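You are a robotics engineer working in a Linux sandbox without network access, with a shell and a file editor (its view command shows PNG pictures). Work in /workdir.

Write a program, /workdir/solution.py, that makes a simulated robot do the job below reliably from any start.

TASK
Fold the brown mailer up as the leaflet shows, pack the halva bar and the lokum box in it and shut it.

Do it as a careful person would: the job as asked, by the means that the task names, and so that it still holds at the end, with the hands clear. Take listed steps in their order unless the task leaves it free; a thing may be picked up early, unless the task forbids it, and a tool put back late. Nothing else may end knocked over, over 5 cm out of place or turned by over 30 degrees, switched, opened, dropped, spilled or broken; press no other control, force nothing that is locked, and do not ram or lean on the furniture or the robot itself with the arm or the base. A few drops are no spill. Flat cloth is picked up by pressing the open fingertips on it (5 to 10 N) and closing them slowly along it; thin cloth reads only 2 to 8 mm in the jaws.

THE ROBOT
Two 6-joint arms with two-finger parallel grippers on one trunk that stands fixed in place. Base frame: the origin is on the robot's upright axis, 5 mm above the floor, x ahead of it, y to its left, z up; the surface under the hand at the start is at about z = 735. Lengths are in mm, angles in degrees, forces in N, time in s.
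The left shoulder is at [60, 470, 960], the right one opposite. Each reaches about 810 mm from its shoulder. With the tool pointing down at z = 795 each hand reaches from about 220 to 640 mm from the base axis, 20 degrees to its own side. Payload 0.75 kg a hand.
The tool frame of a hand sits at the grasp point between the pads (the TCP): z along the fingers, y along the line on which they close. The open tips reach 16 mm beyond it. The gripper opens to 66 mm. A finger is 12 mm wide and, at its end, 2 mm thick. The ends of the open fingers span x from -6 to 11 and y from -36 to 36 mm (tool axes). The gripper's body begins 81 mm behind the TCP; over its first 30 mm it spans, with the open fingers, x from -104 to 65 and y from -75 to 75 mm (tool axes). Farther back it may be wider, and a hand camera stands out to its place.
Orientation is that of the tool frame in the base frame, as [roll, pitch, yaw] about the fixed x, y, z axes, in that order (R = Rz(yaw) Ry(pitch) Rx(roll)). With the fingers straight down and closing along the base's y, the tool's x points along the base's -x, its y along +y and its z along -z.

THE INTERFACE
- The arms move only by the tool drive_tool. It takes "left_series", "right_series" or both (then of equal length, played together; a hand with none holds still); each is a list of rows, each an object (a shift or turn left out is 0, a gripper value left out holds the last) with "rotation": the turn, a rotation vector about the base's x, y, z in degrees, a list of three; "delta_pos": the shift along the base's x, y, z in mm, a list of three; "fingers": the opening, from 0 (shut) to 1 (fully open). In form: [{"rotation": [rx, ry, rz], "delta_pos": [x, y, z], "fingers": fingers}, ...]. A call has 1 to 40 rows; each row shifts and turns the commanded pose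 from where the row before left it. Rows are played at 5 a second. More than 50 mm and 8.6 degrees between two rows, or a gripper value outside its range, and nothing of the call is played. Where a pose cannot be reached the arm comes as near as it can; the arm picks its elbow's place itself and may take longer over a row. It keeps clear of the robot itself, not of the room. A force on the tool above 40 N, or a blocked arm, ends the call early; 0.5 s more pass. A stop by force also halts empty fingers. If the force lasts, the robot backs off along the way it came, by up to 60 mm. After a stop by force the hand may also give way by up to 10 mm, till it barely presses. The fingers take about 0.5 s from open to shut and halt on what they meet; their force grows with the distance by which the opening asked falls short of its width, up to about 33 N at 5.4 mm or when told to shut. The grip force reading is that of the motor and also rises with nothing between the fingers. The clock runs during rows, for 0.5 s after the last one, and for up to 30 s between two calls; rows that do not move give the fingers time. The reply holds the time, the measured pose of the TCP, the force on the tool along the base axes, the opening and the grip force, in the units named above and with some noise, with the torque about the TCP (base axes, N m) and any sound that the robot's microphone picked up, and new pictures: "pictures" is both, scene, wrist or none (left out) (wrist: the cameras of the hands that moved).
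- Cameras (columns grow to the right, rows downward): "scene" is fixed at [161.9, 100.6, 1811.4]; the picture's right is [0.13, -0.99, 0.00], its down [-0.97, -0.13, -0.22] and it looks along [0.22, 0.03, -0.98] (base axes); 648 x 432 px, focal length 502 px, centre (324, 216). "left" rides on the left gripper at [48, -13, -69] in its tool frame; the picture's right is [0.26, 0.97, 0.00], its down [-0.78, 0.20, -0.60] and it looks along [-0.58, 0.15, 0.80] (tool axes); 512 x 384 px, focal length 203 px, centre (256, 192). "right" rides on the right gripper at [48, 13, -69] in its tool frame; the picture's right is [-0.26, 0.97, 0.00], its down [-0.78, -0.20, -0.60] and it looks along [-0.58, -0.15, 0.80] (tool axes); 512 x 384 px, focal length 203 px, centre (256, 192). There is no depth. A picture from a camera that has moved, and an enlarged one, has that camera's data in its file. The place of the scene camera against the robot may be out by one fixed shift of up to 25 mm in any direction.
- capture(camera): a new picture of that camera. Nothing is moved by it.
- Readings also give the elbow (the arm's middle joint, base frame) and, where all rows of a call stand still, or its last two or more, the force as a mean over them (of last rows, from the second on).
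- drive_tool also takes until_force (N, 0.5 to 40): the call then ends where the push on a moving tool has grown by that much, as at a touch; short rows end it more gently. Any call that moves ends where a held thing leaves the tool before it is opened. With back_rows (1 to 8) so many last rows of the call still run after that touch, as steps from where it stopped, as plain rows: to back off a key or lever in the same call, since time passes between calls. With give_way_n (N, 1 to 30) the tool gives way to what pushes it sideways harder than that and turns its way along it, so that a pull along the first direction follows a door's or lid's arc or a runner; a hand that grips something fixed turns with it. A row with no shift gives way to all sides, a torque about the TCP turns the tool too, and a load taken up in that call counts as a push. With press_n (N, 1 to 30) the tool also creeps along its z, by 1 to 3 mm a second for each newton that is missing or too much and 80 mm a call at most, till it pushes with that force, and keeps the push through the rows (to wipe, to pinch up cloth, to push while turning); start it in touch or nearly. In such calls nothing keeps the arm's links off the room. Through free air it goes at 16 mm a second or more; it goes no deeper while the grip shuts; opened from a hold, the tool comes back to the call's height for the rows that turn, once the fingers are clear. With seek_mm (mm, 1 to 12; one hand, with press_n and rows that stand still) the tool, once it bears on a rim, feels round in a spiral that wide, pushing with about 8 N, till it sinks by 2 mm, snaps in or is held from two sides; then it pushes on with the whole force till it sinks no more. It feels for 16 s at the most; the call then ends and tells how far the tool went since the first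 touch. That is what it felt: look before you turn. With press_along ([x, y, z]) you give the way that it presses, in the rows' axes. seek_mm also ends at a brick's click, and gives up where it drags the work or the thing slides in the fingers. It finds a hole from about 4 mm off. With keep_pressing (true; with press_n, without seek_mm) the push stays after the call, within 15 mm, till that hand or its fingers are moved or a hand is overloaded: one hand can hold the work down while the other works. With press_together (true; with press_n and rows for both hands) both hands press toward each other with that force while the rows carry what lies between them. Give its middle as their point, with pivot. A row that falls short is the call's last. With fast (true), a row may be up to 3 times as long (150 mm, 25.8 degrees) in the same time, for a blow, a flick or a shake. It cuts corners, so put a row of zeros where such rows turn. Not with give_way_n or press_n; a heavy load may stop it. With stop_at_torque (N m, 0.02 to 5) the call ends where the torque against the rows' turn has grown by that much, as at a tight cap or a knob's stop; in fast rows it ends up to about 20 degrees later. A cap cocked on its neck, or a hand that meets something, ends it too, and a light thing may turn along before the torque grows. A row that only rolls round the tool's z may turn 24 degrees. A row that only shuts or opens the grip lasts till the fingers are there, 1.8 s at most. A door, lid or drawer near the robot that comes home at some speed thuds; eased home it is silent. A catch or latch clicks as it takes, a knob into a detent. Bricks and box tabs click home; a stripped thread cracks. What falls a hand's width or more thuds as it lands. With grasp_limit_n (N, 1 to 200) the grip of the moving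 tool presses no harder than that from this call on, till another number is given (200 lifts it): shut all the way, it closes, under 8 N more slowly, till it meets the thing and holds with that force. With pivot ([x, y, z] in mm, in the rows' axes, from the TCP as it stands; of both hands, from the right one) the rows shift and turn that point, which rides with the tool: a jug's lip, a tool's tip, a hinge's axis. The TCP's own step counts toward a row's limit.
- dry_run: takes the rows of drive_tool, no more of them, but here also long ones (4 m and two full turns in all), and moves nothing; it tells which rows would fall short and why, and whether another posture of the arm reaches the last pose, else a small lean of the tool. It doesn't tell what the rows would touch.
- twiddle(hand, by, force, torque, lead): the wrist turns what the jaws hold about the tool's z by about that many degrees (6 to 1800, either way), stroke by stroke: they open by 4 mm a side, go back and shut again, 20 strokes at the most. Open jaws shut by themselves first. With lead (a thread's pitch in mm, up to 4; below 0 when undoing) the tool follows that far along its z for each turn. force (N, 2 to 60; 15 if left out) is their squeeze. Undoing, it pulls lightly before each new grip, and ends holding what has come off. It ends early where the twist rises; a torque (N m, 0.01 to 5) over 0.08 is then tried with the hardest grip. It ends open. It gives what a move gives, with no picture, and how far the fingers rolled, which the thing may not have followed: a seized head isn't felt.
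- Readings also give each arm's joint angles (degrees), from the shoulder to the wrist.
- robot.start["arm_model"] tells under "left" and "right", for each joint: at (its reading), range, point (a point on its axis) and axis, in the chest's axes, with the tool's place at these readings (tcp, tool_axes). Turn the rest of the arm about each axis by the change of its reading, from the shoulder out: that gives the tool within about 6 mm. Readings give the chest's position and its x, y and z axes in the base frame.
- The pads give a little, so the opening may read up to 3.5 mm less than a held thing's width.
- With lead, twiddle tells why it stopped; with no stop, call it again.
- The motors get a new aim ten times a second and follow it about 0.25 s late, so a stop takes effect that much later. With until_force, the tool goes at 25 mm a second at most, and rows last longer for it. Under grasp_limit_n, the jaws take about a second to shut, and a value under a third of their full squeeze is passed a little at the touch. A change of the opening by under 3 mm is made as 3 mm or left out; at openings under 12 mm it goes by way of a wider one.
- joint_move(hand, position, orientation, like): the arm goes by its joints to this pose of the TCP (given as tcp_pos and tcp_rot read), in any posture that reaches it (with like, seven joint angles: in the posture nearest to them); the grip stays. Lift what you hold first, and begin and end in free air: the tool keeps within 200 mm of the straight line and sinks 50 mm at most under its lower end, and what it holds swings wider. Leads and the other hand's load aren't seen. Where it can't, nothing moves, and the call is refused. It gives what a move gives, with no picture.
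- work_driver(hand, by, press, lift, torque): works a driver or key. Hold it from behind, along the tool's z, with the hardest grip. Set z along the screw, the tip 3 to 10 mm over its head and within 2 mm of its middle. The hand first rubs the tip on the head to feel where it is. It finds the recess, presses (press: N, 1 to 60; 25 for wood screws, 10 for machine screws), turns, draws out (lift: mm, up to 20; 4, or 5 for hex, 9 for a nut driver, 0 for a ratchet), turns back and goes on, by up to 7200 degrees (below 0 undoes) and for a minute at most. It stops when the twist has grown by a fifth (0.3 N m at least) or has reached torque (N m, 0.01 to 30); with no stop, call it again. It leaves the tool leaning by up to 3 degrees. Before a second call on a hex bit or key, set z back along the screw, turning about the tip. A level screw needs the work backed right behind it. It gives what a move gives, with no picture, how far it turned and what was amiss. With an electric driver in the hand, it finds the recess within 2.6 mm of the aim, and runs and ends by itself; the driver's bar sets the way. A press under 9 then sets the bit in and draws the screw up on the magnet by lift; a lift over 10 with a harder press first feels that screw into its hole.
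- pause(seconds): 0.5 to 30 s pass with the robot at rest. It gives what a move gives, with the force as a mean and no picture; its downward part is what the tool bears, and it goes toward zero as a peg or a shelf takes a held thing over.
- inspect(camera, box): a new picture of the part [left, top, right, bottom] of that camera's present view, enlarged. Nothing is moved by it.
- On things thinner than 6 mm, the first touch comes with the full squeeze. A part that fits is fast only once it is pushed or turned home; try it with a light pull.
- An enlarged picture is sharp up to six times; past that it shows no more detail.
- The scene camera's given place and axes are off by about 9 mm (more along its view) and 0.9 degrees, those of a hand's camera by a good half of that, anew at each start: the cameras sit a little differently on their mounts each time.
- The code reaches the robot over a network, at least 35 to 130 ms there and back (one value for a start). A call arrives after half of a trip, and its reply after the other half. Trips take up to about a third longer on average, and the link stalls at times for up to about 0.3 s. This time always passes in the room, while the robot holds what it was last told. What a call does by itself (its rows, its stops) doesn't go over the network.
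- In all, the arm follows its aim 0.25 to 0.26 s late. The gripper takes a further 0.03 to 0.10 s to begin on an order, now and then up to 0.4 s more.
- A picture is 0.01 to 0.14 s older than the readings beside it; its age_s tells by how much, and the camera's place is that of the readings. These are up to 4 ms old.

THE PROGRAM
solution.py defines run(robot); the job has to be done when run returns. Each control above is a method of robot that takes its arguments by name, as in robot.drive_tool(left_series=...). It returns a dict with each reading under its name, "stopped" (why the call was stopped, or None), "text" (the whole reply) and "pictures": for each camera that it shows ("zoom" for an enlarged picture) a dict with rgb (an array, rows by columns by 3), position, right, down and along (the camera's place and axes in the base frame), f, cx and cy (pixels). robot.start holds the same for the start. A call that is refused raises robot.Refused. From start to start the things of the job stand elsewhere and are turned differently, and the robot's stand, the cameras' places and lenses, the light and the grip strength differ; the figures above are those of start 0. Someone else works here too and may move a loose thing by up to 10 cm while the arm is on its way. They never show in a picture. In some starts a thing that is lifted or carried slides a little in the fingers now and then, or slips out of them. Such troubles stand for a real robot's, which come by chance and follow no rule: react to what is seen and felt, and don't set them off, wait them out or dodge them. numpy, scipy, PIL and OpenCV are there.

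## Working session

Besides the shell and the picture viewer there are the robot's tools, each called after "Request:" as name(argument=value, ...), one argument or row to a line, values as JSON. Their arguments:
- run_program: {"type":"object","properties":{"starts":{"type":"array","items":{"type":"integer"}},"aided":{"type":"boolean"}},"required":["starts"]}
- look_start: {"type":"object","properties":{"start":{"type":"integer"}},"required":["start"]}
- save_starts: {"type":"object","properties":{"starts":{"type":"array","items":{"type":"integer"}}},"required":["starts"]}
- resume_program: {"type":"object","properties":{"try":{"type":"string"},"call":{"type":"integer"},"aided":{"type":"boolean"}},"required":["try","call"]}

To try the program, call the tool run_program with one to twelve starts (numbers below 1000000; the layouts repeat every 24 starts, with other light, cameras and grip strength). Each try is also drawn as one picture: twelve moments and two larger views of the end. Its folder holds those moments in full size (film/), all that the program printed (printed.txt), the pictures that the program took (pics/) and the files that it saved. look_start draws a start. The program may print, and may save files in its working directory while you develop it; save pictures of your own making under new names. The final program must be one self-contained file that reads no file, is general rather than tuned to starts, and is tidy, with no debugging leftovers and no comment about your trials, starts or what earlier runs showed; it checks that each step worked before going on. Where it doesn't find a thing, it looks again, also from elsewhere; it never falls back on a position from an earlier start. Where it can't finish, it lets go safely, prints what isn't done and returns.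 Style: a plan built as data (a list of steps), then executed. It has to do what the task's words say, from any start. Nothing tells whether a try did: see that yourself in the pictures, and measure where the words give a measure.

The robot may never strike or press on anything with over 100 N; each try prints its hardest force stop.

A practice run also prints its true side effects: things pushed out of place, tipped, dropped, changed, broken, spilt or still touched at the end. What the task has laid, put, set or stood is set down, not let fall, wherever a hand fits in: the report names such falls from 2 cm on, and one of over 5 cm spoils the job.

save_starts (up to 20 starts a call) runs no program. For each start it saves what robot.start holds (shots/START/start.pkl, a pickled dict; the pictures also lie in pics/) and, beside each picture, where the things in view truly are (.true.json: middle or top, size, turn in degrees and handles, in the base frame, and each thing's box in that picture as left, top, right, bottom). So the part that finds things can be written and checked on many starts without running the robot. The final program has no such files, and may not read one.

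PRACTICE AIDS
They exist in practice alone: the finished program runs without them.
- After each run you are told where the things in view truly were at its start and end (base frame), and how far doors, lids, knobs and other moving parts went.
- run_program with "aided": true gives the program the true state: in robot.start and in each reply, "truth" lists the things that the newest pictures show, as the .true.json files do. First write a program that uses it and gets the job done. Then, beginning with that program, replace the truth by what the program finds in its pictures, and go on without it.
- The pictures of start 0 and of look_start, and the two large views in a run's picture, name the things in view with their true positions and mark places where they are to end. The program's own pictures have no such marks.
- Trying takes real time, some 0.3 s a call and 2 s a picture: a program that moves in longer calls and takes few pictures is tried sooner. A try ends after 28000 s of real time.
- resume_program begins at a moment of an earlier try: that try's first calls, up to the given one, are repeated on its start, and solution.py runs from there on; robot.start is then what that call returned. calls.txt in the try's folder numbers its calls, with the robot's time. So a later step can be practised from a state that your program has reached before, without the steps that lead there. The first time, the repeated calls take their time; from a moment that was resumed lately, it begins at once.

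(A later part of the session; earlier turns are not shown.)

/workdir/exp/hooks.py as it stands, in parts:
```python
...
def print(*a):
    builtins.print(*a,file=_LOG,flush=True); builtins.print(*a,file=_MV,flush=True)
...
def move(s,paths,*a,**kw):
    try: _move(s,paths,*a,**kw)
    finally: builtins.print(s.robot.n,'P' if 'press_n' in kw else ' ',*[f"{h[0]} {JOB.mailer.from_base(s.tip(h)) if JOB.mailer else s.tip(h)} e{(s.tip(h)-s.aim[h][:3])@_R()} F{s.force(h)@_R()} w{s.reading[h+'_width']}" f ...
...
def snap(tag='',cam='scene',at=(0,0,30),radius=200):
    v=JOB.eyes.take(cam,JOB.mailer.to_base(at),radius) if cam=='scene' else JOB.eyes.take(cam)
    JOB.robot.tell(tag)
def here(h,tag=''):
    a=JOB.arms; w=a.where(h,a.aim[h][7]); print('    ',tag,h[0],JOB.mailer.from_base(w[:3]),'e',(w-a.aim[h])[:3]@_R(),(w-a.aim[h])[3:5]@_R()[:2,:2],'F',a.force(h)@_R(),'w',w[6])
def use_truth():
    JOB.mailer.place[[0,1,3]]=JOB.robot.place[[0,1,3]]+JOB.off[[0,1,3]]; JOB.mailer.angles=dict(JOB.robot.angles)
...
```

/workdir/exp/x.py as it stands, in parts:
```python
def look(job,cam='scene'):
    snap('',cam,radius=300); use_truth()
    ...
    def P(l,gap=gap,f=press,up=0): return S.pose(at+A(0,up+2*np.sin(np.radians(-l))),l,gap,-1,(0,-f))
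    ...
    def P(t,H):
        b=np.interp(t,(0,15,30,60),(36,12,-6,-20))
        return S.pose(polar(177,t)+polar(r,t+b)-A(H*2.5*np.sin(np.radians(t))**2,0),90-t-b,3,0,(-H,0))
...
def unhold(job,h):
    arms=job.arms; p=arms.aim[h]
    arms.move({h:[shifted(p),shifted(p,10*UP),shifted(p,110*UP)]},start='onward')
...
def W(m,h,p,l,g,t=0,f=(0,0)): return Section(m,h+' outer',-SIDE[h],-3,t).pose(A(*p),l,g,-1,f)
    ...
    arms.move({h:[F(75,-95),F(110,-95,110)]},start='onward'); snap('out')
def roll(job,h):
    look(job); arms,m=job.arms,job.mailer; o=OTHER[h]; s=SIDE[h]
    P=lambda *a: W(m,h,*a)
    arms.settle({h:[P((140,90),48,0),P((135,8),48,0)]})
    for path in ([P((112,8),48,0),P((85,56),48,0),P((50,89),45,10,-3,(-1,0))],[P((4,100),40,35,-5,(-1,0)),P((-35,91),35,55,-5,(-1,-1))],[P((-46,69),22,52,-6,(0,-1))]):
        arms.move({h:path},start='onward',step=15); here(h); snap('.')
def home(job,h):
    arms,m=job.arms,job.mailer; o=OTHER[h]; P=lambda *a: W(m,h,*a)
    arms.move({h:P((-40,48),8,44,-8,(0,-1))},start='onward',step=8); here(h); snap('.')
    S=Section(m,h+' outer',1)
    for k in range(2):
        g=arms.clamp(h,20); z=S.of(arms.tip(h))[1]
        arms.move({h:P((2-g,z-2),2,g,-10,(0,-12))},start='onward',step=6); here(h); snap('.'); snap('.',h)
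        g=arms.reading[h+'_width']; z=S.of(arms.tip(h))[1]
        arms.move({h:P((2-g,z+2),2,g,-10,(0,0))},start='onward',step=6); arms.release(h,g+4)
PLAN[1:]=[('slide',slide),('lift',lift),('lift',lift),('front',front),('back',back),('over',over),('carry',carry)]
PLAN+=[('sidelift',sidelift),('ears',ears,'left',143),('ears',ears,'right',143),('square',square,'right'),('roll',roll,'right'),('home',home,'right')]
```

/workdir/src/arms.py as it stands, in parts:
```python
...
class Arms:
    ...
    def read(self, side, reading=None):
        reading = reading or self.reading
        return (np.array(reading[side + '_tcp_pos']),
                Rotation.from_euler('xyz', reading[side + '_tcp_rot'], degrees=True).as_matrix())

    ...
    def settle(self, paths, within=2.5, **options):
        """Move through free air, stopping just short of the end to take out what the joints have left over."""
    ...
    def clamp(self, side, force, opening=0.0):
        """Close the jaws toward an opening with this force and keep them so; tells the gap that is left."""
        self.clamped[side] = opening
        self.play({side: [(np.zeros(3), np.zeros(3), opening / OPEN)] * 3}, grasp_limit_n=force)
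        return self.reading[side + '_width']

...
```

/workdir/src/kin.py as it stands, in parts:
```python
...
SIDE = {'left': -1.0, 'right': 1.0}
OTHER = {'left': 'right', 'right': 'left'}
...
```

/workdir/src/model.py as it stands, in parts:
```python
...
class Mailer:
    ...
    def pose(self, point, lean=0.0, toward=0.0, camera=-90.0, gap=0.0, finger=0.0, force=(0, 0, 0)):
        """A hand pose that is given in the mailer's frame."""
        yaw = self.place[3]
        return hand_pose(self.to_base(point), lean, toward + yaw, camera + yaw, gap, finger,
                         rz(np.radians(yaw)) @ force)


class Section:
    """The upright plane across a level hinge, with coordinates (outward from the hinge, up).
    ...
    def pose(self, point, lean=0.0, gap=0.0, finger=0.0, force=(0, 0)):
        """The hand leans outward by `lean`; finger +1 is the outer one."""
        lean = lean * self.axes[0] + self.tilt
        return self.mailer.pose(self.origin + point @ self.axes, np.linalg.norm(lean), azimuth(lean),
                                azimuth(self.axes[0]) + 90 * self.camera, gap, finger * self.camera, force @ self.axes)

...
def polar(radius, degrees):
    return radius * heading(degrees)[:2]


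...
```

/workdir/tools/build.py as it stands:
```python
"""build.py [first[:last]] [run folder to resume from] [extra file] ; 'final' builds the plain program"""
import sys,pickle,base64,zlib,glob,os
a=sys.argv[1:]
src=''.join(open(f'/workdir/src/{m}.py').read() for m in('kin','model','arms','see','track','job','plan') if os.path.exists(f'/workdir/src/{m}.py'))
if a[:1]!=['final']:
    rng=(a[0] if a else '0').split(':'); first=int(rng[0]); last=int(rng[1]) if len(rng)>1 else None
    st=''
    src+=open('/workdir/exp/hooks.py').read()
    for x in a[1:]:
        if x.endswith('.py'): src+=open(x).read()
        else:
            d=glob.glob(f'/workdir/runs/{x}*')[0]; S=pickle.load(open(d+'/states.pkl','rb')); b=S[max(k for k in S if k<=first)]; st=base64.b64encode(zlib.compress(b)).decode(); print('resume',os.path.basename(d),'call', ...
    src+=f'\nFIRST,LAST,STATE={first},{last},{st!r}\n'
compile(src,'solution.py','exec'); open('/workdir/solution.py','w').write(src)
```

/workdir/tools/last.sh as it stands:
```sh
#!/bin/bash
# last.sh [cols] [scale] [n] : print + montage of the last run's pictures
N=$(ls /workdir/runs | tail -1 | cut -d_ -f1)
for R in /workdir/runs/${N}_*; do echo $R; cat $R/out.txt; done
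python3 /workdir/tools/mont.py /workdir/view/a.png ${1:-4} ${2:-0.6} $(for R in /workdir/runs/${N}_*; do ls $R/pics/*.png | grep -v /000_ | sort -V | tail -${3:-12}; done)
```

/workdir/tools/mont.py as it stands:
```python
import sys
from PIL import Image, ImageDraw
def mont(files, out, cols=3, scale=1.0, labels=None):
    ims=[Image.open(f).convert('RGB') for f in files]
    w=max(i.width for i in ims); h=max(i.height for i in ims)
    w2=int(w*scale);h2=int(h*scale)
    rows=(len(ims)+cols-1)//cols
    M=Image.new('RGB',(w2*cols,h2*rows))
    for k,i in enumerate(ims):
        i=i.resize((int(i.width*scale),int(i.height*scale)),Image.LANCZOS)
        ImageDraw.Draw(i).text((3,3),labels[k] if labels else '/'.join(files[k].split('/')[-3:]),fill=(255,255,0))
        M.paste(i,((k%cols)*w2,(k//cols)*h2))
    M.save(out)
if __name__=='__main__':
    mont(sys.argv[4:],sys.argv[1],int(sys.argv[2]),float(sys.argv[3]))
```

View /workdir/view/a.png

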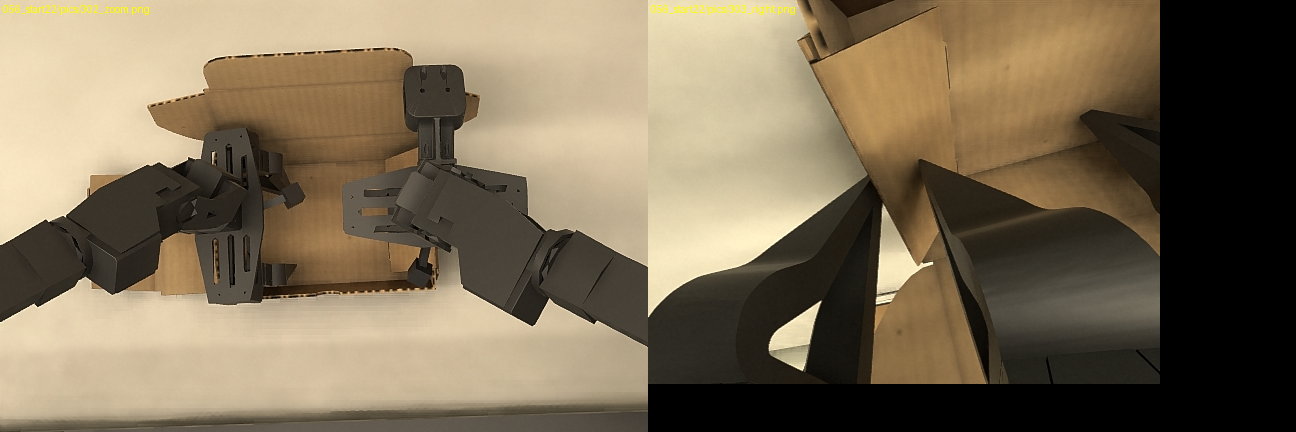

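```bash
cd /workdir; python3 - <<'E'
s=open('exp/x.py').read()
s=s.replace("""def roll(job,h):
    look(job); arms,m=job.arms,job.mailer; o=OTHER[h]; s=SIDE[h]
""","""def grip_front(job,o):
    arms,m=job.arms,job.mailer; s=SIDE[o]; S=Section(m,'front',-s,35*s,20*s); a=m['front']
    G=lambda a,r,g,f=(0,0): S.pose(polar(r,a),90-a,g,0,f)
    arms.settle({o:[G(a,110,40),G(a,28,30)]}); arms.aim[o][6]=arms.clamp(o,33)
    arms.move({o:[G(a,28,3,-10*polar(1,a)),G(92,28,3,(0,-14))]},start='onward'); here(o)
def roll(job,h):
    look(job); arms,m=job.arms,job.mailer; o=OTHER[h]; s=SIDE[h]
    unhold(job,o); grip_front(job,o); snap('.'); use_truth()
""")
i=s.index('def home'); j=s.index('PLAN[1:]')
s=s[:i]+'''def home(job,h):
    arms,m=job.arms,job.mailer; o=OTHER[h]; P=lambda *a: W(m,h,*a)
    for path in ([P((-42,49),8,46,-8,(0,-1)),P((-34,35),3,37,-10,(0,-1))],[P((-25,28),0,28,-10,(0,-2))],[P((-16,23),0,19,-10,(0,-3))]):
        arms.move({h:path},start='onward',step=6); here(h); snap('.')
    print(arms.clamp(h,33)); snap('.')
    arms.move({h:P((-9,20),0,11,-10,(0,-20))},start='onward',step=6); here(h); snap('.'); snap('.',h)
'''+s[j:]
open('exp/x.py','w').write(s)
E
python3 tools/build.py 12:14 055 exp/x.py
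```

```text
resume 055_start22 call 231
```

Request:
resume_program(
  try="055_start22",
  call=231,
  aided=true,
)

```text
start 22: the program ran to its end; ended at 576 s after 28 calls; force stops 0; side effects: sweet box front is still touched; sweet box right side is still touched; sweet box right inner is still touched; sweet box right dust is still touched; picture: runs/057_start22/film.png
truly, at the start (base frame, mm): brown mailer middle [330.0, -123.0, 743.0], turned -112.0 degrees; halva bar middle [325.0, 365.0, 750.0], turned 23.0 degrees; brown mailer inside top [333.0, -125.0, 744.0], turned -112.0 degrees; lokum box middle [337.0, -503.0, 751.0], turned -94.0 degrees; brown mailer left outer wall middle [378.0, -4.0, 743.0], turned to -0.0 degrees (shut 90.0, open 0.0); brown mailer left wall top middle [391.0, 28.0, 743.0], turned to 0.0 degrees (shut 90.0, open 0.0); brown mailer left front ear middle [294.0, 22.0, 743.0], turned to -0.0 degrees (shut 90.0, open 0.0); brown mailer left inner wall middle [404.0, 59.0, 743.0], turned to 0.0 degrees (shut 90.0, open 0.0); brown mailer right lid wing middle [453.0, -292.0, 743.0], turned to 0.0 degrees (shut 90.0, open 0.0); brown mailer right back ear middle [365.0, -269.0, 743.0], turned to 0.0 degrees (shut 90.0, open 0.0); brown mailer left back ear middle [457.0, -44.0, 743.0], turned to 0.0 degrees (shut 90.0, open 0.0); brown mailer right outer wall middle [281.0, -242.0, 743.0], turned to -0.0 degrees (shut 90.0, open 0.0); brown mailer right wall top middle [268.0, -274.0, 743.0], turned to 0.0 degrees (shut 90.0, open 0.0); brown mailer lid middle [494.0, -190.0, 743.0], turned to -0.0 degrees (shut 90.0, open 0.0); brown mailer front wall middle [247.0, -89.0, 743.0], turned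 to 0.0 degrees (shut 90.0, open 0.0); brown mailer back wall middle [413.0, -157.0, 743.0], turned to -0.0 degrees (shut 90.0, open 0.0)
truly, at the end (base frame, mm): brown mailer middle [362.0, 1.0, 743.0], turned -87.0 degrees; halva bar middle [325.0, 365.0, 750.0], turned 23.0 degrees; brown mailer inside top [366.0, 2.0, 744.0], turned -87.0 degrees; lokum box middle [337.0, -503.0, 751.0], turned -94.0 degrees; brown mailer right inner wall middle [366.0, -90.0, 777.0], turned to 123.0 degrees (shut 90.0, open 0.0); brown mailer right outer wall middle [367.0, -97.0, 773.0], turned to 90.5 degrees (shut 90.0, open 0.0); brown mailer right wall top middle [367.0, -93.0, 806.0], turned to 55.3 degrees (shut 90.0, open 0.0); brown mailer right front ear middle [335.0, -95.0, 771.0], turned to 90.0 degrees (shut 90.0, open 0.0); brown mailer right back ear middle [404.0, -92.0, 776.0], turned to 90.1 degrees (shut 90.0, open 0.0); brown mailer front wall middle [304.0, -1.0, 773.0], turned to 91.5 degrees (shut 90.0, open 0.0); brown mailer right lid wing middle [445.0, -105.0, 861.0], turned to 7.2 degrees (shut 90.0, open 0.0); brown mailer left back ear middle [396.0, 101.0, 776.0], turned to 82.5 degrees (shut 90.0, open 0.0); brown mailer left outer wall middle [357.0, 130.0, 743.0], turned to 0.0 degrees (shut 90.0, open 0.0); brown mailer back wall middle [426.0, 4.0, 773.0], turned to 80.6 degrees (shut 90.0, open 0.0); brown mailer left wall top middle [355.0, 164.0, 743.0], turned to -0.0 degrees (shut 90.0, open 0.0); brown mailer lid middle [442.0, 5.0, 859.0], turned to -1.7 degrees (shut 90.0, open 0.0)
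truly, parts that move: brown mailer left outer wall turns from 90 (shut) to 0 (open) degrees: -0 at the start, -0 to -0 on the way, 0 at the end; brown mailer left wall top turns from 90 (shut) to 0 (open) degrees: 0 at the start, 0 to 0 on the way, -0 at the end; brown mailer left front ear turns from 90 (shut) to 0 (open) degrees: -0 at the start, -1 to 142.5 on the way, 84.5 at the end; brown mailer left inner wall turns from 90 (shut) to 0 (open) degrees: 0 at the start, 0 to 25.7 on the way, 25.6 at the end; brown mailer right lid wing turns from 90 (shut) to 0 (open) degrees: 0 at the start, 0 to 22.5 on the way, 7.2 at the end; brown mailer right back ear turns from 90 (shut) to 0 (open) degrees: 0 at the start, -1.1 to 137.5 on the way, 90.1 at the end; brown mailer left back ear turns from 90 (shut) to 0 (open) degrees: 0 at the start, -1.2 to 139.2 on the way, 82.5 at the end; brown mailer right outer wall turns from 90 (shut) to 0 (open) degrees: -0 at the start, -0 to 90.5 on the way, 90.5 at the end
```

```bash
cd /workdir; tools/last.sh 2 1 2
```

```text
/workdir/runs/057_start22
== 12 roll (call 232, 541.7 s)
233   TRUE  [361.  -1. 743. -89.]  front=74 back=81 lid=2 flap=-3? LfEa=85 LbEa=82 LIn=26 RfEa=94 RbEa=82 RWi=10? RIn=26?
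      l [-34.6 -57.   28. ] e [0.4 1.  0. ] [0.1 0.1] F [-5.8 -4.5 16.8] w 2.0
240   TRUE . [362.   1. 743. -87.]  front=92 back=80
      r [146.9  -1.7  88.5] e [-1.3  1.3 -0.5] [ 0.3 -0.1] F [ 1.2  3.3 -3.8] w 10.1
244   TRUE . [362.   1. 743. -88.]  front=92 back=80 ROu=42 RTo=8 RIn=44
      r [60.8 -3.3 91.2] e [-2.4 -0.3  0.2] [0.6 0.2] F [ 5.5 -5.6  3.1] w 54.9
246   TRUE . [362.   1. 743. -88.]  front=92 back=79 RbEa=89 ROu=87 RTo=11 RIn=52
      r [51.4 -3.  68.8] e [-0.8 -0.  -0.2] [0.6 0.2] F [ 6.7 -4.5  3.6] w 51.9
248   TRUE . [362.   1. 743. -88.]  front=92 back=79 ROu=90 RTo=13 RIn=76
== 13 home (call 248, 567.2 s)
      r [62.5 -1.8 36.5] e [-1.7  1.2  1.5] [ 0.5 -0.2] F [ 8.9 -4.5  3.6] w 37.1
250   TRUE . [362.   1. 743. -88.]  front=92 back=78 RTo=10 RIn=125
      r [69.4 -2.1 33.8] e [-3.8  0.9  5.8] [ 0.9 -0.2] F [ 8.7 -5.6 11.3] w 29.4
252   TRUE . [362.   1. 743. -87.]  front=92 back=78 RTo=18 RIn=127
      r [73.1 -2.1 30.9] e [-9.1  0.9  7.9] [ 1.  -0.7] F [ 1.  -1.7 15.9] w 25.5
254   TRUE . [362.   1. 743. -87.]  front=92 back=78 RTo=26
19.0
256   TRUE . [362.   1. 743. -87.]  front=92 back=79 RTo=36 RIn=125
      r [89.5 -1.7 25.7] e [0.3 1.3 5.7] [ 0.3 -0.3] F [ 1.7 -1.2 32.8] w 8.8
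258   TRUE . [362.   1. 743. -87.]  front=92 back=80 RfEa=90 RWi=7 RTo=55
259   TRUE . [362.   1. 743. -87.]  front=92 back=80 RIn=123
end 259 575.4
```

View /workdir/view/a.png

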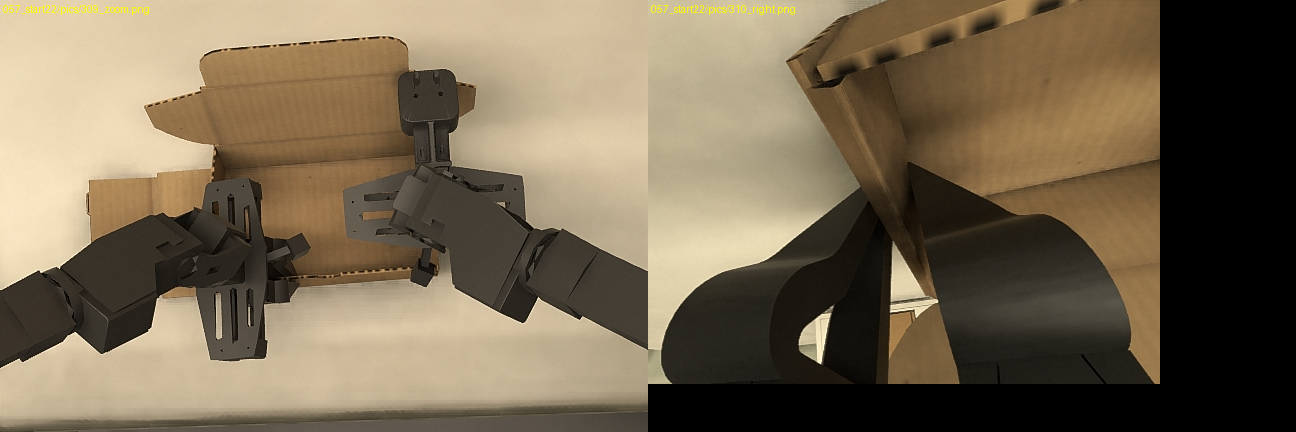

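```bash
cd /workdir && ls && ls src exp tools && wc -l src/*.py exp/*.py
```

```text
exp
pics
runs
shots
solution.py
src
start0
tools
view
exp:
dev.py
e1.py
e2.py
e3.py
hooks.py
kin_old.py
t.py
x.py
x_44.py
x_52.py
x_front.py
x_old25.py
x_old35.py
x_pinch.py
xa.py
y.py

src:
arms.py
job.py
kin.py
model.py
plan.py
see.py

tools:
an1.py
an2.py
an3.py
build.py
cal1.py
cal2.py
cal3.py
cal4.py
col.py
common.py
fric.py
g1.py
g2.py
geo.py
last.sh
mont.py
rect.py
sag.py
sag2.py
sag3.py
sag4.py
stiff.py
stiff2.py
stiff3.py
stiff4.py
top.py
   186 src/arms.py
    98 src/job.py
    94 src/kin.py
   108 src/model.py
    12 src/plan.py
   282 src/see.py
    83 exp/dev.py
    51 exp/e1.py
    16 exp/e2.py
    22 exp/e3.py
    71 exp/hooks.py
    48 exp/kin_old.py
   122 exp/t.py
   126 exp/x.py
    70 exp/x_44.py
   117 exp/x_52.py
    28 exp/x_front.py
    51 exp/x_old25.py
    79 exp/x_old35.py
    21 exp/x_pinch.py
    58 exp/xa.py
    65 exp/y.py
  1808 total
```

```bash
cd /workdir && cat src/kin.py src/model.py src/arms.py
```

```text
"""Fold the brown mailer as the leaflet shows, pack the halva bar and the lokum box in it and shut it."""

import cv2
import numpy as np
from scipy.ndimage import map_coordinates
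from scipy.optimize import least_squares
from scipy.spatial.transform import Rotation

# ---------------------------------------------------------------- geometry and kinematics

SIDE = {'left': -1.0, 'right': 1.0}
OTHER = {'left': 'right', 'right': 'left'}
UP = np.array([0.0, 0.0, 1.0])
UPPER_ARM, FOREARM, HAND = np.array([60.0, 0.0, 300.0]), 300.0, 200.0
TIP = np.array([3.0, 0.0, 16.0])
OPEN = 66.0
STIFFNESS = 1000 * np.array([82.0, 250.0, 240.0, 45.0, 80.0, 20.0])  # N mm per radian


def ry(a):
    c, s = np.cos(a), np.sin(a)
    return np.array([[c, 0, s], [0, 1, 0], [-s, 0, c]])


def rz(a):
    c, s = np.cos(a), np.sin(a)
    return np.array([[c, -s, 0], [s, c, 0], [0, 0, 1]])


def turn(vector):
    return cv2.Rodrigues(np.asarray(vector, float))[0]


def heading(degrees):
    return np.array([np.cos(np.radians(degrees)), np.sin(np.radians(degrees)), 0.0])


def azimuth(vector):
    return np.degrees(np.arctan2(vector[1], vector[0]))


def wrap(degrees, about=0.0, period=360.0):
    return (degrees - about + period / 2) % period - period / 2 + about


def shoulder(side):
    return np.array([60.0, -470.0 * SIDE[side], 960.0])


def forward(side, q):
    """TCP and tool axes at the six joint angles q (radians)."""
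    s = SIDE[side]
    upper = rz(s * q[0]) @ ry(q[1])
    fore = upper @ ry(q[2])
    R = fore @ rz(s * q[3]) @ ry(q[4]) @ rz(s * q[5])
    return shoulder(side) + upper @ UPPER_ARM + fore[:, 2] * FOREARM + R[:, 2] * HAND, R


def inverse(side, tcp, R, like):
    """Joint angles for a tool pose, in the wrist posture nearest to `like`."""
    s, upper, crook = SIDE[side], np.linalg.norm(UPPER_ARM), np.arctan2(UPPER_ARM[0], UPPER_ARM[2])
    w = tcp - R[:, 2] * HAND - shoulder(side)
    swing = np.arctan2(w[1], w[0])
    bend = np.arccos(np.clip((w @ w - upper ** 2 - FOREARM ** 2) / (2 * upper * FOREARM), -1, 1))
    lean = (np.arctan2(np.hypot(w[0], w[1]), w[2])
            - np.arctan2(FOREARM * np.sin(bend), upper + FOREARM * np.cos(bend)))
    M = (rz(swing) @ ry(lean + bend)).T @ R
    a, b, c = np.arctan2(M[1, 2], M[0, 2]), np.arccos(np.clip(M[2, 2], -1, 1)), np.arctan2(M[2, 1], -M[2, 0])
    q = np.array([s * swing, lean - crook, bend + crook, s * a, b, s * c])
    flipped = np.r_[q[:3], q[3] - np.copysign(np.pi, q[3]), -b, q[5] - np.copysign(np.pi, q[5])]
    return min(q, flipped, key=lambda angles: np.abs(angles - like).sum())


def joint_loads(side, q, point, force):
    """The joint torques (N mm) with which the hand exerts this force at this point."""
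    s = SIDE[side]
    upper = rz(s * q[0]) @ ry(q[1])
    fore = upper @ ry(q[2])
    hand = fore @ rz(s * q[3]) @ ry(q[4])
    elbow = shoulder(side) + upper @ UPPER_ARM
    axes = np.array([s * UP, upper[:, 1], upper[:, 1], s * fore[:, 2], hand[:, 1], s * hand[:, 2]])
    pivots = np.array([shoulder(side)] * 2 + [elbow] + [elbow + fore[:, 2] * FOREARM] * 3)
    return (axes * np.cross(point - pivots, force)).sum(1)


def sag(q):
    """How far the arm's own weight takes the joints past their commands."""
    return np.radians([0.0, 0.6 + 0.9 * np.sin(q[1]), 0.45, 0.0, 0.0, 0.0])


def stretch(side, pose):
    """How far the wrist is from the shoulder; the arm is straight at 606."""
    tcp, R = tool_frame(pose)
    return np.linalg.norm(tcp - R[:, 2] * HAND - shoulder(side))

# ---------------------------------------------------------------- the mailer
# Mailer frame: origin in the middle of the floor panel, x to the right, y toward the lid, z up.

CARD = 3.0


def mailer_panels():
    """Name -> (parent, point on the hinge, direction away from the parent, outline), all lying flat."""
    def both(half):
        return half + [(-x, y) for x, y in reversed(half)]

    corner = [(60 + 22 * np.cos(a), 267.5 + 22 * np.sin(a)) for a in np.radians([0, 22.5, 45, 67.5, 90])]
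    panels = {
        'floor': (None, (0, 0), (0, 1), both([(98.2, -59), (98.2, 59)])),
        'front': ('floor', (0, -59), (0, -1), both([(11, -120), (95, -120), (95, -59)])
                  + [(-8, -112), (0, -109), (8, -112)]),
        'back': ('floor', (0, 59), (0, 1), both([(95, 59), (95, 120)])),
        'lid': ('back', (0, 120), (0, 1), both([(87, 120), (87, 234.5)])),
        'flap': ('lid', (0, 234.5), (0, 1), both([(82, 234.5)] + corner)),
    }
    ear = [(95, 62.3), (146, 62.3), (149.5, 66), (149.5, 102), (126, 116.3), (95, 118.3)]
    wing = [(87, 122.5), (95, 124), (107, 129.5), (119, 141), (130, 155), (139, 171), (139, 209.5), (87, 228)]
    for side, s in SIDE.items():
        for name, parent, hinge, outline in (
                ('front ear', 'front', 95, [(x, -y) for x, y in reversed(ear)]),
                ('back ear', 'back', 95, ear),
                ('wing', 'lid', 87, wing),
                ('outer', 'floor', 98.2, [(98.2, -60.4), (159.2, -60.4), (159.2, 60.4), (98.2, 60.4)]),
                ('top', side + ' outer', 159.2, [(159.2, -60.4), (166.2, -56), (166.2, 56), (159.2, 60.4)]),
                ('inner', side + ' top', 166.2, [(166.2, -56), (224, -53), (224, 53), (166.2, 56)])):
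            panels[f'{side} {name}'] = (parent, (s * hinge, 0), (s, 0), [(s * x, y) for x, y in outline][::int(s)])
    return panels


PANELS = mailer_panels()


def panel_frames(angles):
    """Name -> (R, t), which take a panel's flat points to where they are at these fold angles."""
    frames = {}
    for name, (parent, point, away, _) in PANELS.items():
        R, t = frames.get(parent, (np.eye(3), np.zeros(3)))
        point = np.array([*point, 0.0])
        fold = turn(np.radians(angles.get(name, 0.0)) * np.array([away[1], -away[0], 0.0]))
        frames[name] = R @ fold, t + R @ (point - fold @ point)
    return frames


class Mailer:
    """Where the mailer lies (x, y, z of its floor's middle, azimuth of its x axis) and how far it is folded."""

    def __init__(self, place, angles=None):
        self.place = np.array(place, float)
        self.angles = dict(angles or {})

    def __getitem__(self, name):
        return self.angles.get(name, 0.0)

    def to_base(self, points):
        return np.asarray(points, float) @ rz(np.radians(self.place[3])).T + self.place[:3]

    def from_base(self, points):
        return (np.asarray(points, float) - self.place[:3]) @ rz(np.radians(self.place[3]))

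    def frames(self):
        """Rotations and shifts of all panels, from lying flat to the base frame."""
        R, t = map(np.array, zip(*panel_frames(self.angles).values()))
        return rz(np.radians(self.place[3])) @ R, self.to_base(t)

    def pose(self, point, lean=0.0, toward=0.0, camera=-90.0, gap=0.0, finger=0.0, force=(0, 0, 0)):
        """A hand pose that is given in the mailer's frame."""
        yaw = self.place[3]
        return hand_pose(self.to_base(point), lean, toward + yaw, camera + yaw, gap, finger,
                         rz(np.radians(yaw)) @ force)


class Section:
    """The upright plane across a level hinge, with coordinates (outward from the hinge, up).

    `camera` (+1 or -1) puts the hand's camera to the left or right of the outward direction. The plane lies
    `along` the hinge from its middle, and the hand leans that way by `tilt`.
    """

    def __init__(self, mailer, name, camera, along=0.0, tilt=0.0):
        _, point, away, _ = PANELS[name]
        self.mailer, self.camera = mailer, camera
        self.axes = np.array([[*away, 0.0], UP])
        hinge = np.abs(np.cross(*self.axes))
        self.origin, self.tilt = np.array([*point, 0.0]) + along * hinge, tilt * hinge

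    def pose(self, point, lean=0.0, gap=0.0, finger=0.0, force=(0, 0)):
        """The hand leans outward by `lean`; finger +1 is the outer one."""
        lean = lean * self.axes[0] + self.tilt
        return self.mailer.pose(self.origin + point @ self.axes, np.linalg.norm(lean), azimuth(lean),
                                azimuth(self.axes[0]) + 90 * self.camera, gap, finger * self.camera, force @ self.axes)

    def of(self, point):
        return (self.mailer.from_base(point) - self.origin) @ self.axes.T


def polar(radius, degrees):
    return radius * heading(degrees)[:2]


def crease(length, degrees):
    """The moment (N mm) that it takes to fold a fresh crease of this length that far."""
    return 0.036 * length * (0.35 * degrees + 0.65 * np.clip(degrees, -18, 18))


# ---------------------------------------------------------------- the arms

class Trouble(Exception):
    """A step did not go as planned."""


def hand_pose(point, lean=0.0, toward=0.0, camera=180.0, gap=0.0, finger=0.0, force=(0, 0, 0)):
    """A fingertip at `point`, the hand leaning from upright toward an azimuth, its camera on another.

    `finger` picks the tip that is meant: +1 or -1 along the tool's y, 0 for the middle between the two.
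    `force` is what that tip is to exert; the soft joints are commanded that much farther.
    """
    return np.r_[point, lean * heading(toward)[:2], camera, gap, finger, force]


def shifted(pose, by=(0, 0, 0), gap=None, force=(0, 0, 0)):
    return np.r_[pose[:3] + by, pose[3:6], pose[6] if gap is None else gap, pose[7], force]


def leaning(lean):
    return turn(np.radians([-lean[1], lean[0], 0.0]))


def tool_frame(pose):
    R = leaning(pose[3:5]) @ rz(np.radians(pose[5])) @ np.diag([1.0, -1.0, -1.0])
    return pose[:3] - R @ (TIP + [0, pose[7] * pose[6] / 2, 0]), R


def shift_and_turn(before, after):
    return after[0] - before[0], np.degrees(Rotation.from_matrix(after[1] @ before[1].T).as_rotvec())


def within_roll(side, pose):
    """The same pose with its camera azimuth counted inside the wrist's range."""
    pose = pose.copy()
    pose[5] = wrap(pose[5], azimuth(pose[:3] - shoulder(side)) + 180)
    return pose


def between(starts, paths, step):
    """Evenly spaced poses along the hands' paths, which pass their corners together, and the first leg's rows."""
    poses, counts = {side: [within_roll(side, starts[side])] for side in paths}, []
    for k in range(max(map(len, paths.values()))):
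        goals = {side: within_roll(side, path[min(k, len(path) - 1)]) for side, path in paths.items()}
        legs = [goals[side] - poses[side][-1] for side in paths]
        counts.append(1 + int(max(max(np.linalg.norm(leg[:3]) / step, np.linalg.norm(leg[3:6]) / 6.5,
                                      abs(leg[6]) / 23, np.linalg.norm(leg[8:]) / 4) for leg in legs)))
        for side in paths:
            poses[side] += list(np.linspace(poses[side][-1], goals[side], counts[-1] + 1)[1:])
    for row in poses.values():
        if step > 12:
            row[-1:-1] = [row[-2] + k * (row[-1] - row[-2]) for k in (0.5, 0.78, 0.93)]
    return poses, counts[0]


class Arms:
    """Moves the hands to true poses; the joints' zero errors are allowed for once they are known."""

    def __init__(self, robot):
        self.robot = robot
        self.reading = robot.start
        self.zero = {side: np.zeros(6) for side in SIDE}
        self.aim = {side: self.where(side) for side in SIDE}
        self.command = {side: self.joints(side) for side in SIDE}
        self.lag = {side: np.zeros(6) for side in SIDE}
        self.sense = {side: np.zeros(6) for side in SIDE}
        self.clamped = {}

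    def joints(self, side, reading=None):
        return np.radians(np.delete((reading or self.reading)[side + '_joint angles'], 2))

    def read(self, side, reading=None):
        reading = reading or self.reading
        return (np.array(reading[side + '_tcp_pos']),
                Rotation.from_euler('xyz', reading[side + '_tcp_rot'], degrees=True).as_matrix())

    def tool(self, side, reading=None):
        """The true TCP and tool axes."""
        q, (tcp, R) = self.joints(side, reading), self.read(side, reading)
        (p0, R0), (p1, R1) = forward(side, q), forward(side, q + self.zero[side])
        return tcp + p1 - p0, R1 @ R0.T @ R

    def where(self, side, finger=0.0):
        tcp, R = self.tool(side)
        gap = self.reading[side + '_width']
        lean = np.degrees(np.arccos(np.clip(-R[2, 2], -1, 1))) * heading(azimuth(-R[:, 2]))[:2]
        tip = tcp + R @ (TIP + [0, finger * gap / 2, 0])
        return within_roll(side, np.r_[tip, lean, azimuth(leaning(lean).T @ R[:, 0]), gap, finger, 0, 0, 0])

    def tip(self, side):
        return self.where(side, self.aim[side][7])[:3]

    def force(self, side):
        return np.array(self.reading[side + '_ft_force'])

    def commands(self, side, poses):
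        """The joint commands that bring the hand to these poses, against their forces and the joints' friction."""
        q, found = inverse(side, *tool_frame(poses[0]), like=self.joints(side)), []
        for pose in poses:
            before, q = q, inverse(side, *tool_frame(pose), like=q)
            self.sense[side] = np.clip(self.sense[side] + np.degrees(q - before) / 0.25, -1, 1)
            found.append(q - self.zero[side] - sag(q) + self.lag[side] * self.sense[side]
                         + joint_loads(side, q, pose[:3], pose[8:]) / STIFFNESS)
        return np.array(found)

    def measure_lag(self):
        """Rock all joints to and fro to learn how far friction keeps each behind its command."""
        swing, reached = np.radians(2.5), {side: [] for side in SIDE}
        for way in (-1, 1, -1, 1):
            rows = {}
            for side in SIDE:
                goal = self.command[side] + way * swing
                shift, rotation = shift_and_turn(forward(side, self.command[side]), forward(side, goal))
                rows[side] = [(shift / 5, rotation / 5, 1)] * 5
                self.command[side], self.sense[side] = goal, np.full(6, way)
            self.play(rows)
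            for side in SIDE:
                reached[side].append(self.joints(side))
        for side in SIDE:
            self.lag[side] = np.clip(0.48 * (swing - np.abs(np.diff(reached[side], axis=0)).mean(0)), 0, 0.02)

    def move(self, paths, step=35.0, start='free', **options):
        """Lead the hands through their poses.

        'free' starts from where an unloaded hand is. 'onward' goes on from the last command, whatever the hand
        bears. 'firm' starts from where the hand is and keeps up the push that it has there.
        """
        paths = {side: np.atleast_2d(path) for side, path in paths.items()}
        starts = {side: self.aim[side] if start == 'onward'
                  else shifted(self.where(side, path[0][7]), gap=self.aim[side][6]) for side, path in paths.items()}
        poses, first_leg = between(starts, paths, step)
        rows = {}
        for side in paths:
            commands = self.commands(side, poses[side])
            if start != 'free':
                fading = np.clip(1 - np.arange(len(commands)) / first_leg, 0, 1)[:, None]
                commands += (self.command[side] - commands[0]) * (1 if start == 'firm' else fading)
            frames = [forward(side, q) for q in commands]
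            rows[side] = [(*shift_and_turn(before, after), self.clamped.get(side, pose[6]) / OPEN)
                          for before, after, pose in zip(frames, frames[1:], poses[side][1:])]
            self.aim[side], self.command[side] = poses[side][-1], commands[-1]
        self.play(rows, **options)

    def play(self, rows, **options):
        series = {side: [] for side in rows}
        for together in zip(*rows.values()):
            parts = 1 + int(max(max(np.linalg.norm(row[0]) / 49, np.linalg.norm(row[1]) / 8.5) for row in together))
            for side, (shift, rotation, fingers) in zip(rows, together):
                series[side] += parts * [{'delta_pos': (shift / parts).tolist(),
                                          'rotation': (rotation / parts).tolist(),
                                          'fingers': float(np.clip(fingers, 0, 1))}]
        for first in range(0, max(map(len, series.values())), 40):
            self.reading = self.robot.drive_tool(
                **{side + '_series': series[side][first:first + 40] for side in rows}, **options)
            if self.reading['stopped'] or 'out of reach' in self.reading['text']:
                for side in rows:
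                    self.aim[side], self.command[side] = self.where(side, self.aim[side][7]), self.joints(side)
                raise Trouble(self.reading['stopped'] or 'an arm could not reach its pose')

    def settle(self, paths, within=2.5, **options):
        """Move through free air, stopping just short of the end to take out what the joints have left over."""
        ends, early = {}, {}
        for side, (*path, end) in paths.items():
            back = within_roll(side, path[-1]) - within_roll(side, end)
            ends[side], early[side] = end, [*path, end + back * min(1, 14 / np.linalg.norm(back[:3]))]
        self.move(early, **options)
        for _ in range(3):
            self.move(ends, step=6)
            ends = {side: end for side, end in ends.items() if np.linalg.norm(self.tip(side) - end[:3]) > within}
            if not ends:
                break

    def clamp(self, side, force, opening=0.0):
        """Close the jaws toward an opening with this force and keep them so; tells the gap that is left."""
        self.clamped[side] = opening
        self.play({side: [(np.zeros(3), np.zeros(3), opening / OPEN)] * 3}, grasp_limit_n=force)
        return self.reading[side + '_width']

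    def release(self, side, gap):
        self.clamped.pop(side, None)
        self.play({side: [(np.zeros(3), np.zeros(3), gap / OPEN)] * 2})
        tcp, R = tool_frame(self.aim[side])
        self.aim[side] = np.r_[tcp + R @ (TIP + [0, self.aim[side][7] * gap / 2, 0]), self.aim[side][3:6], gap,
                               self.aim[side][7:]]
```

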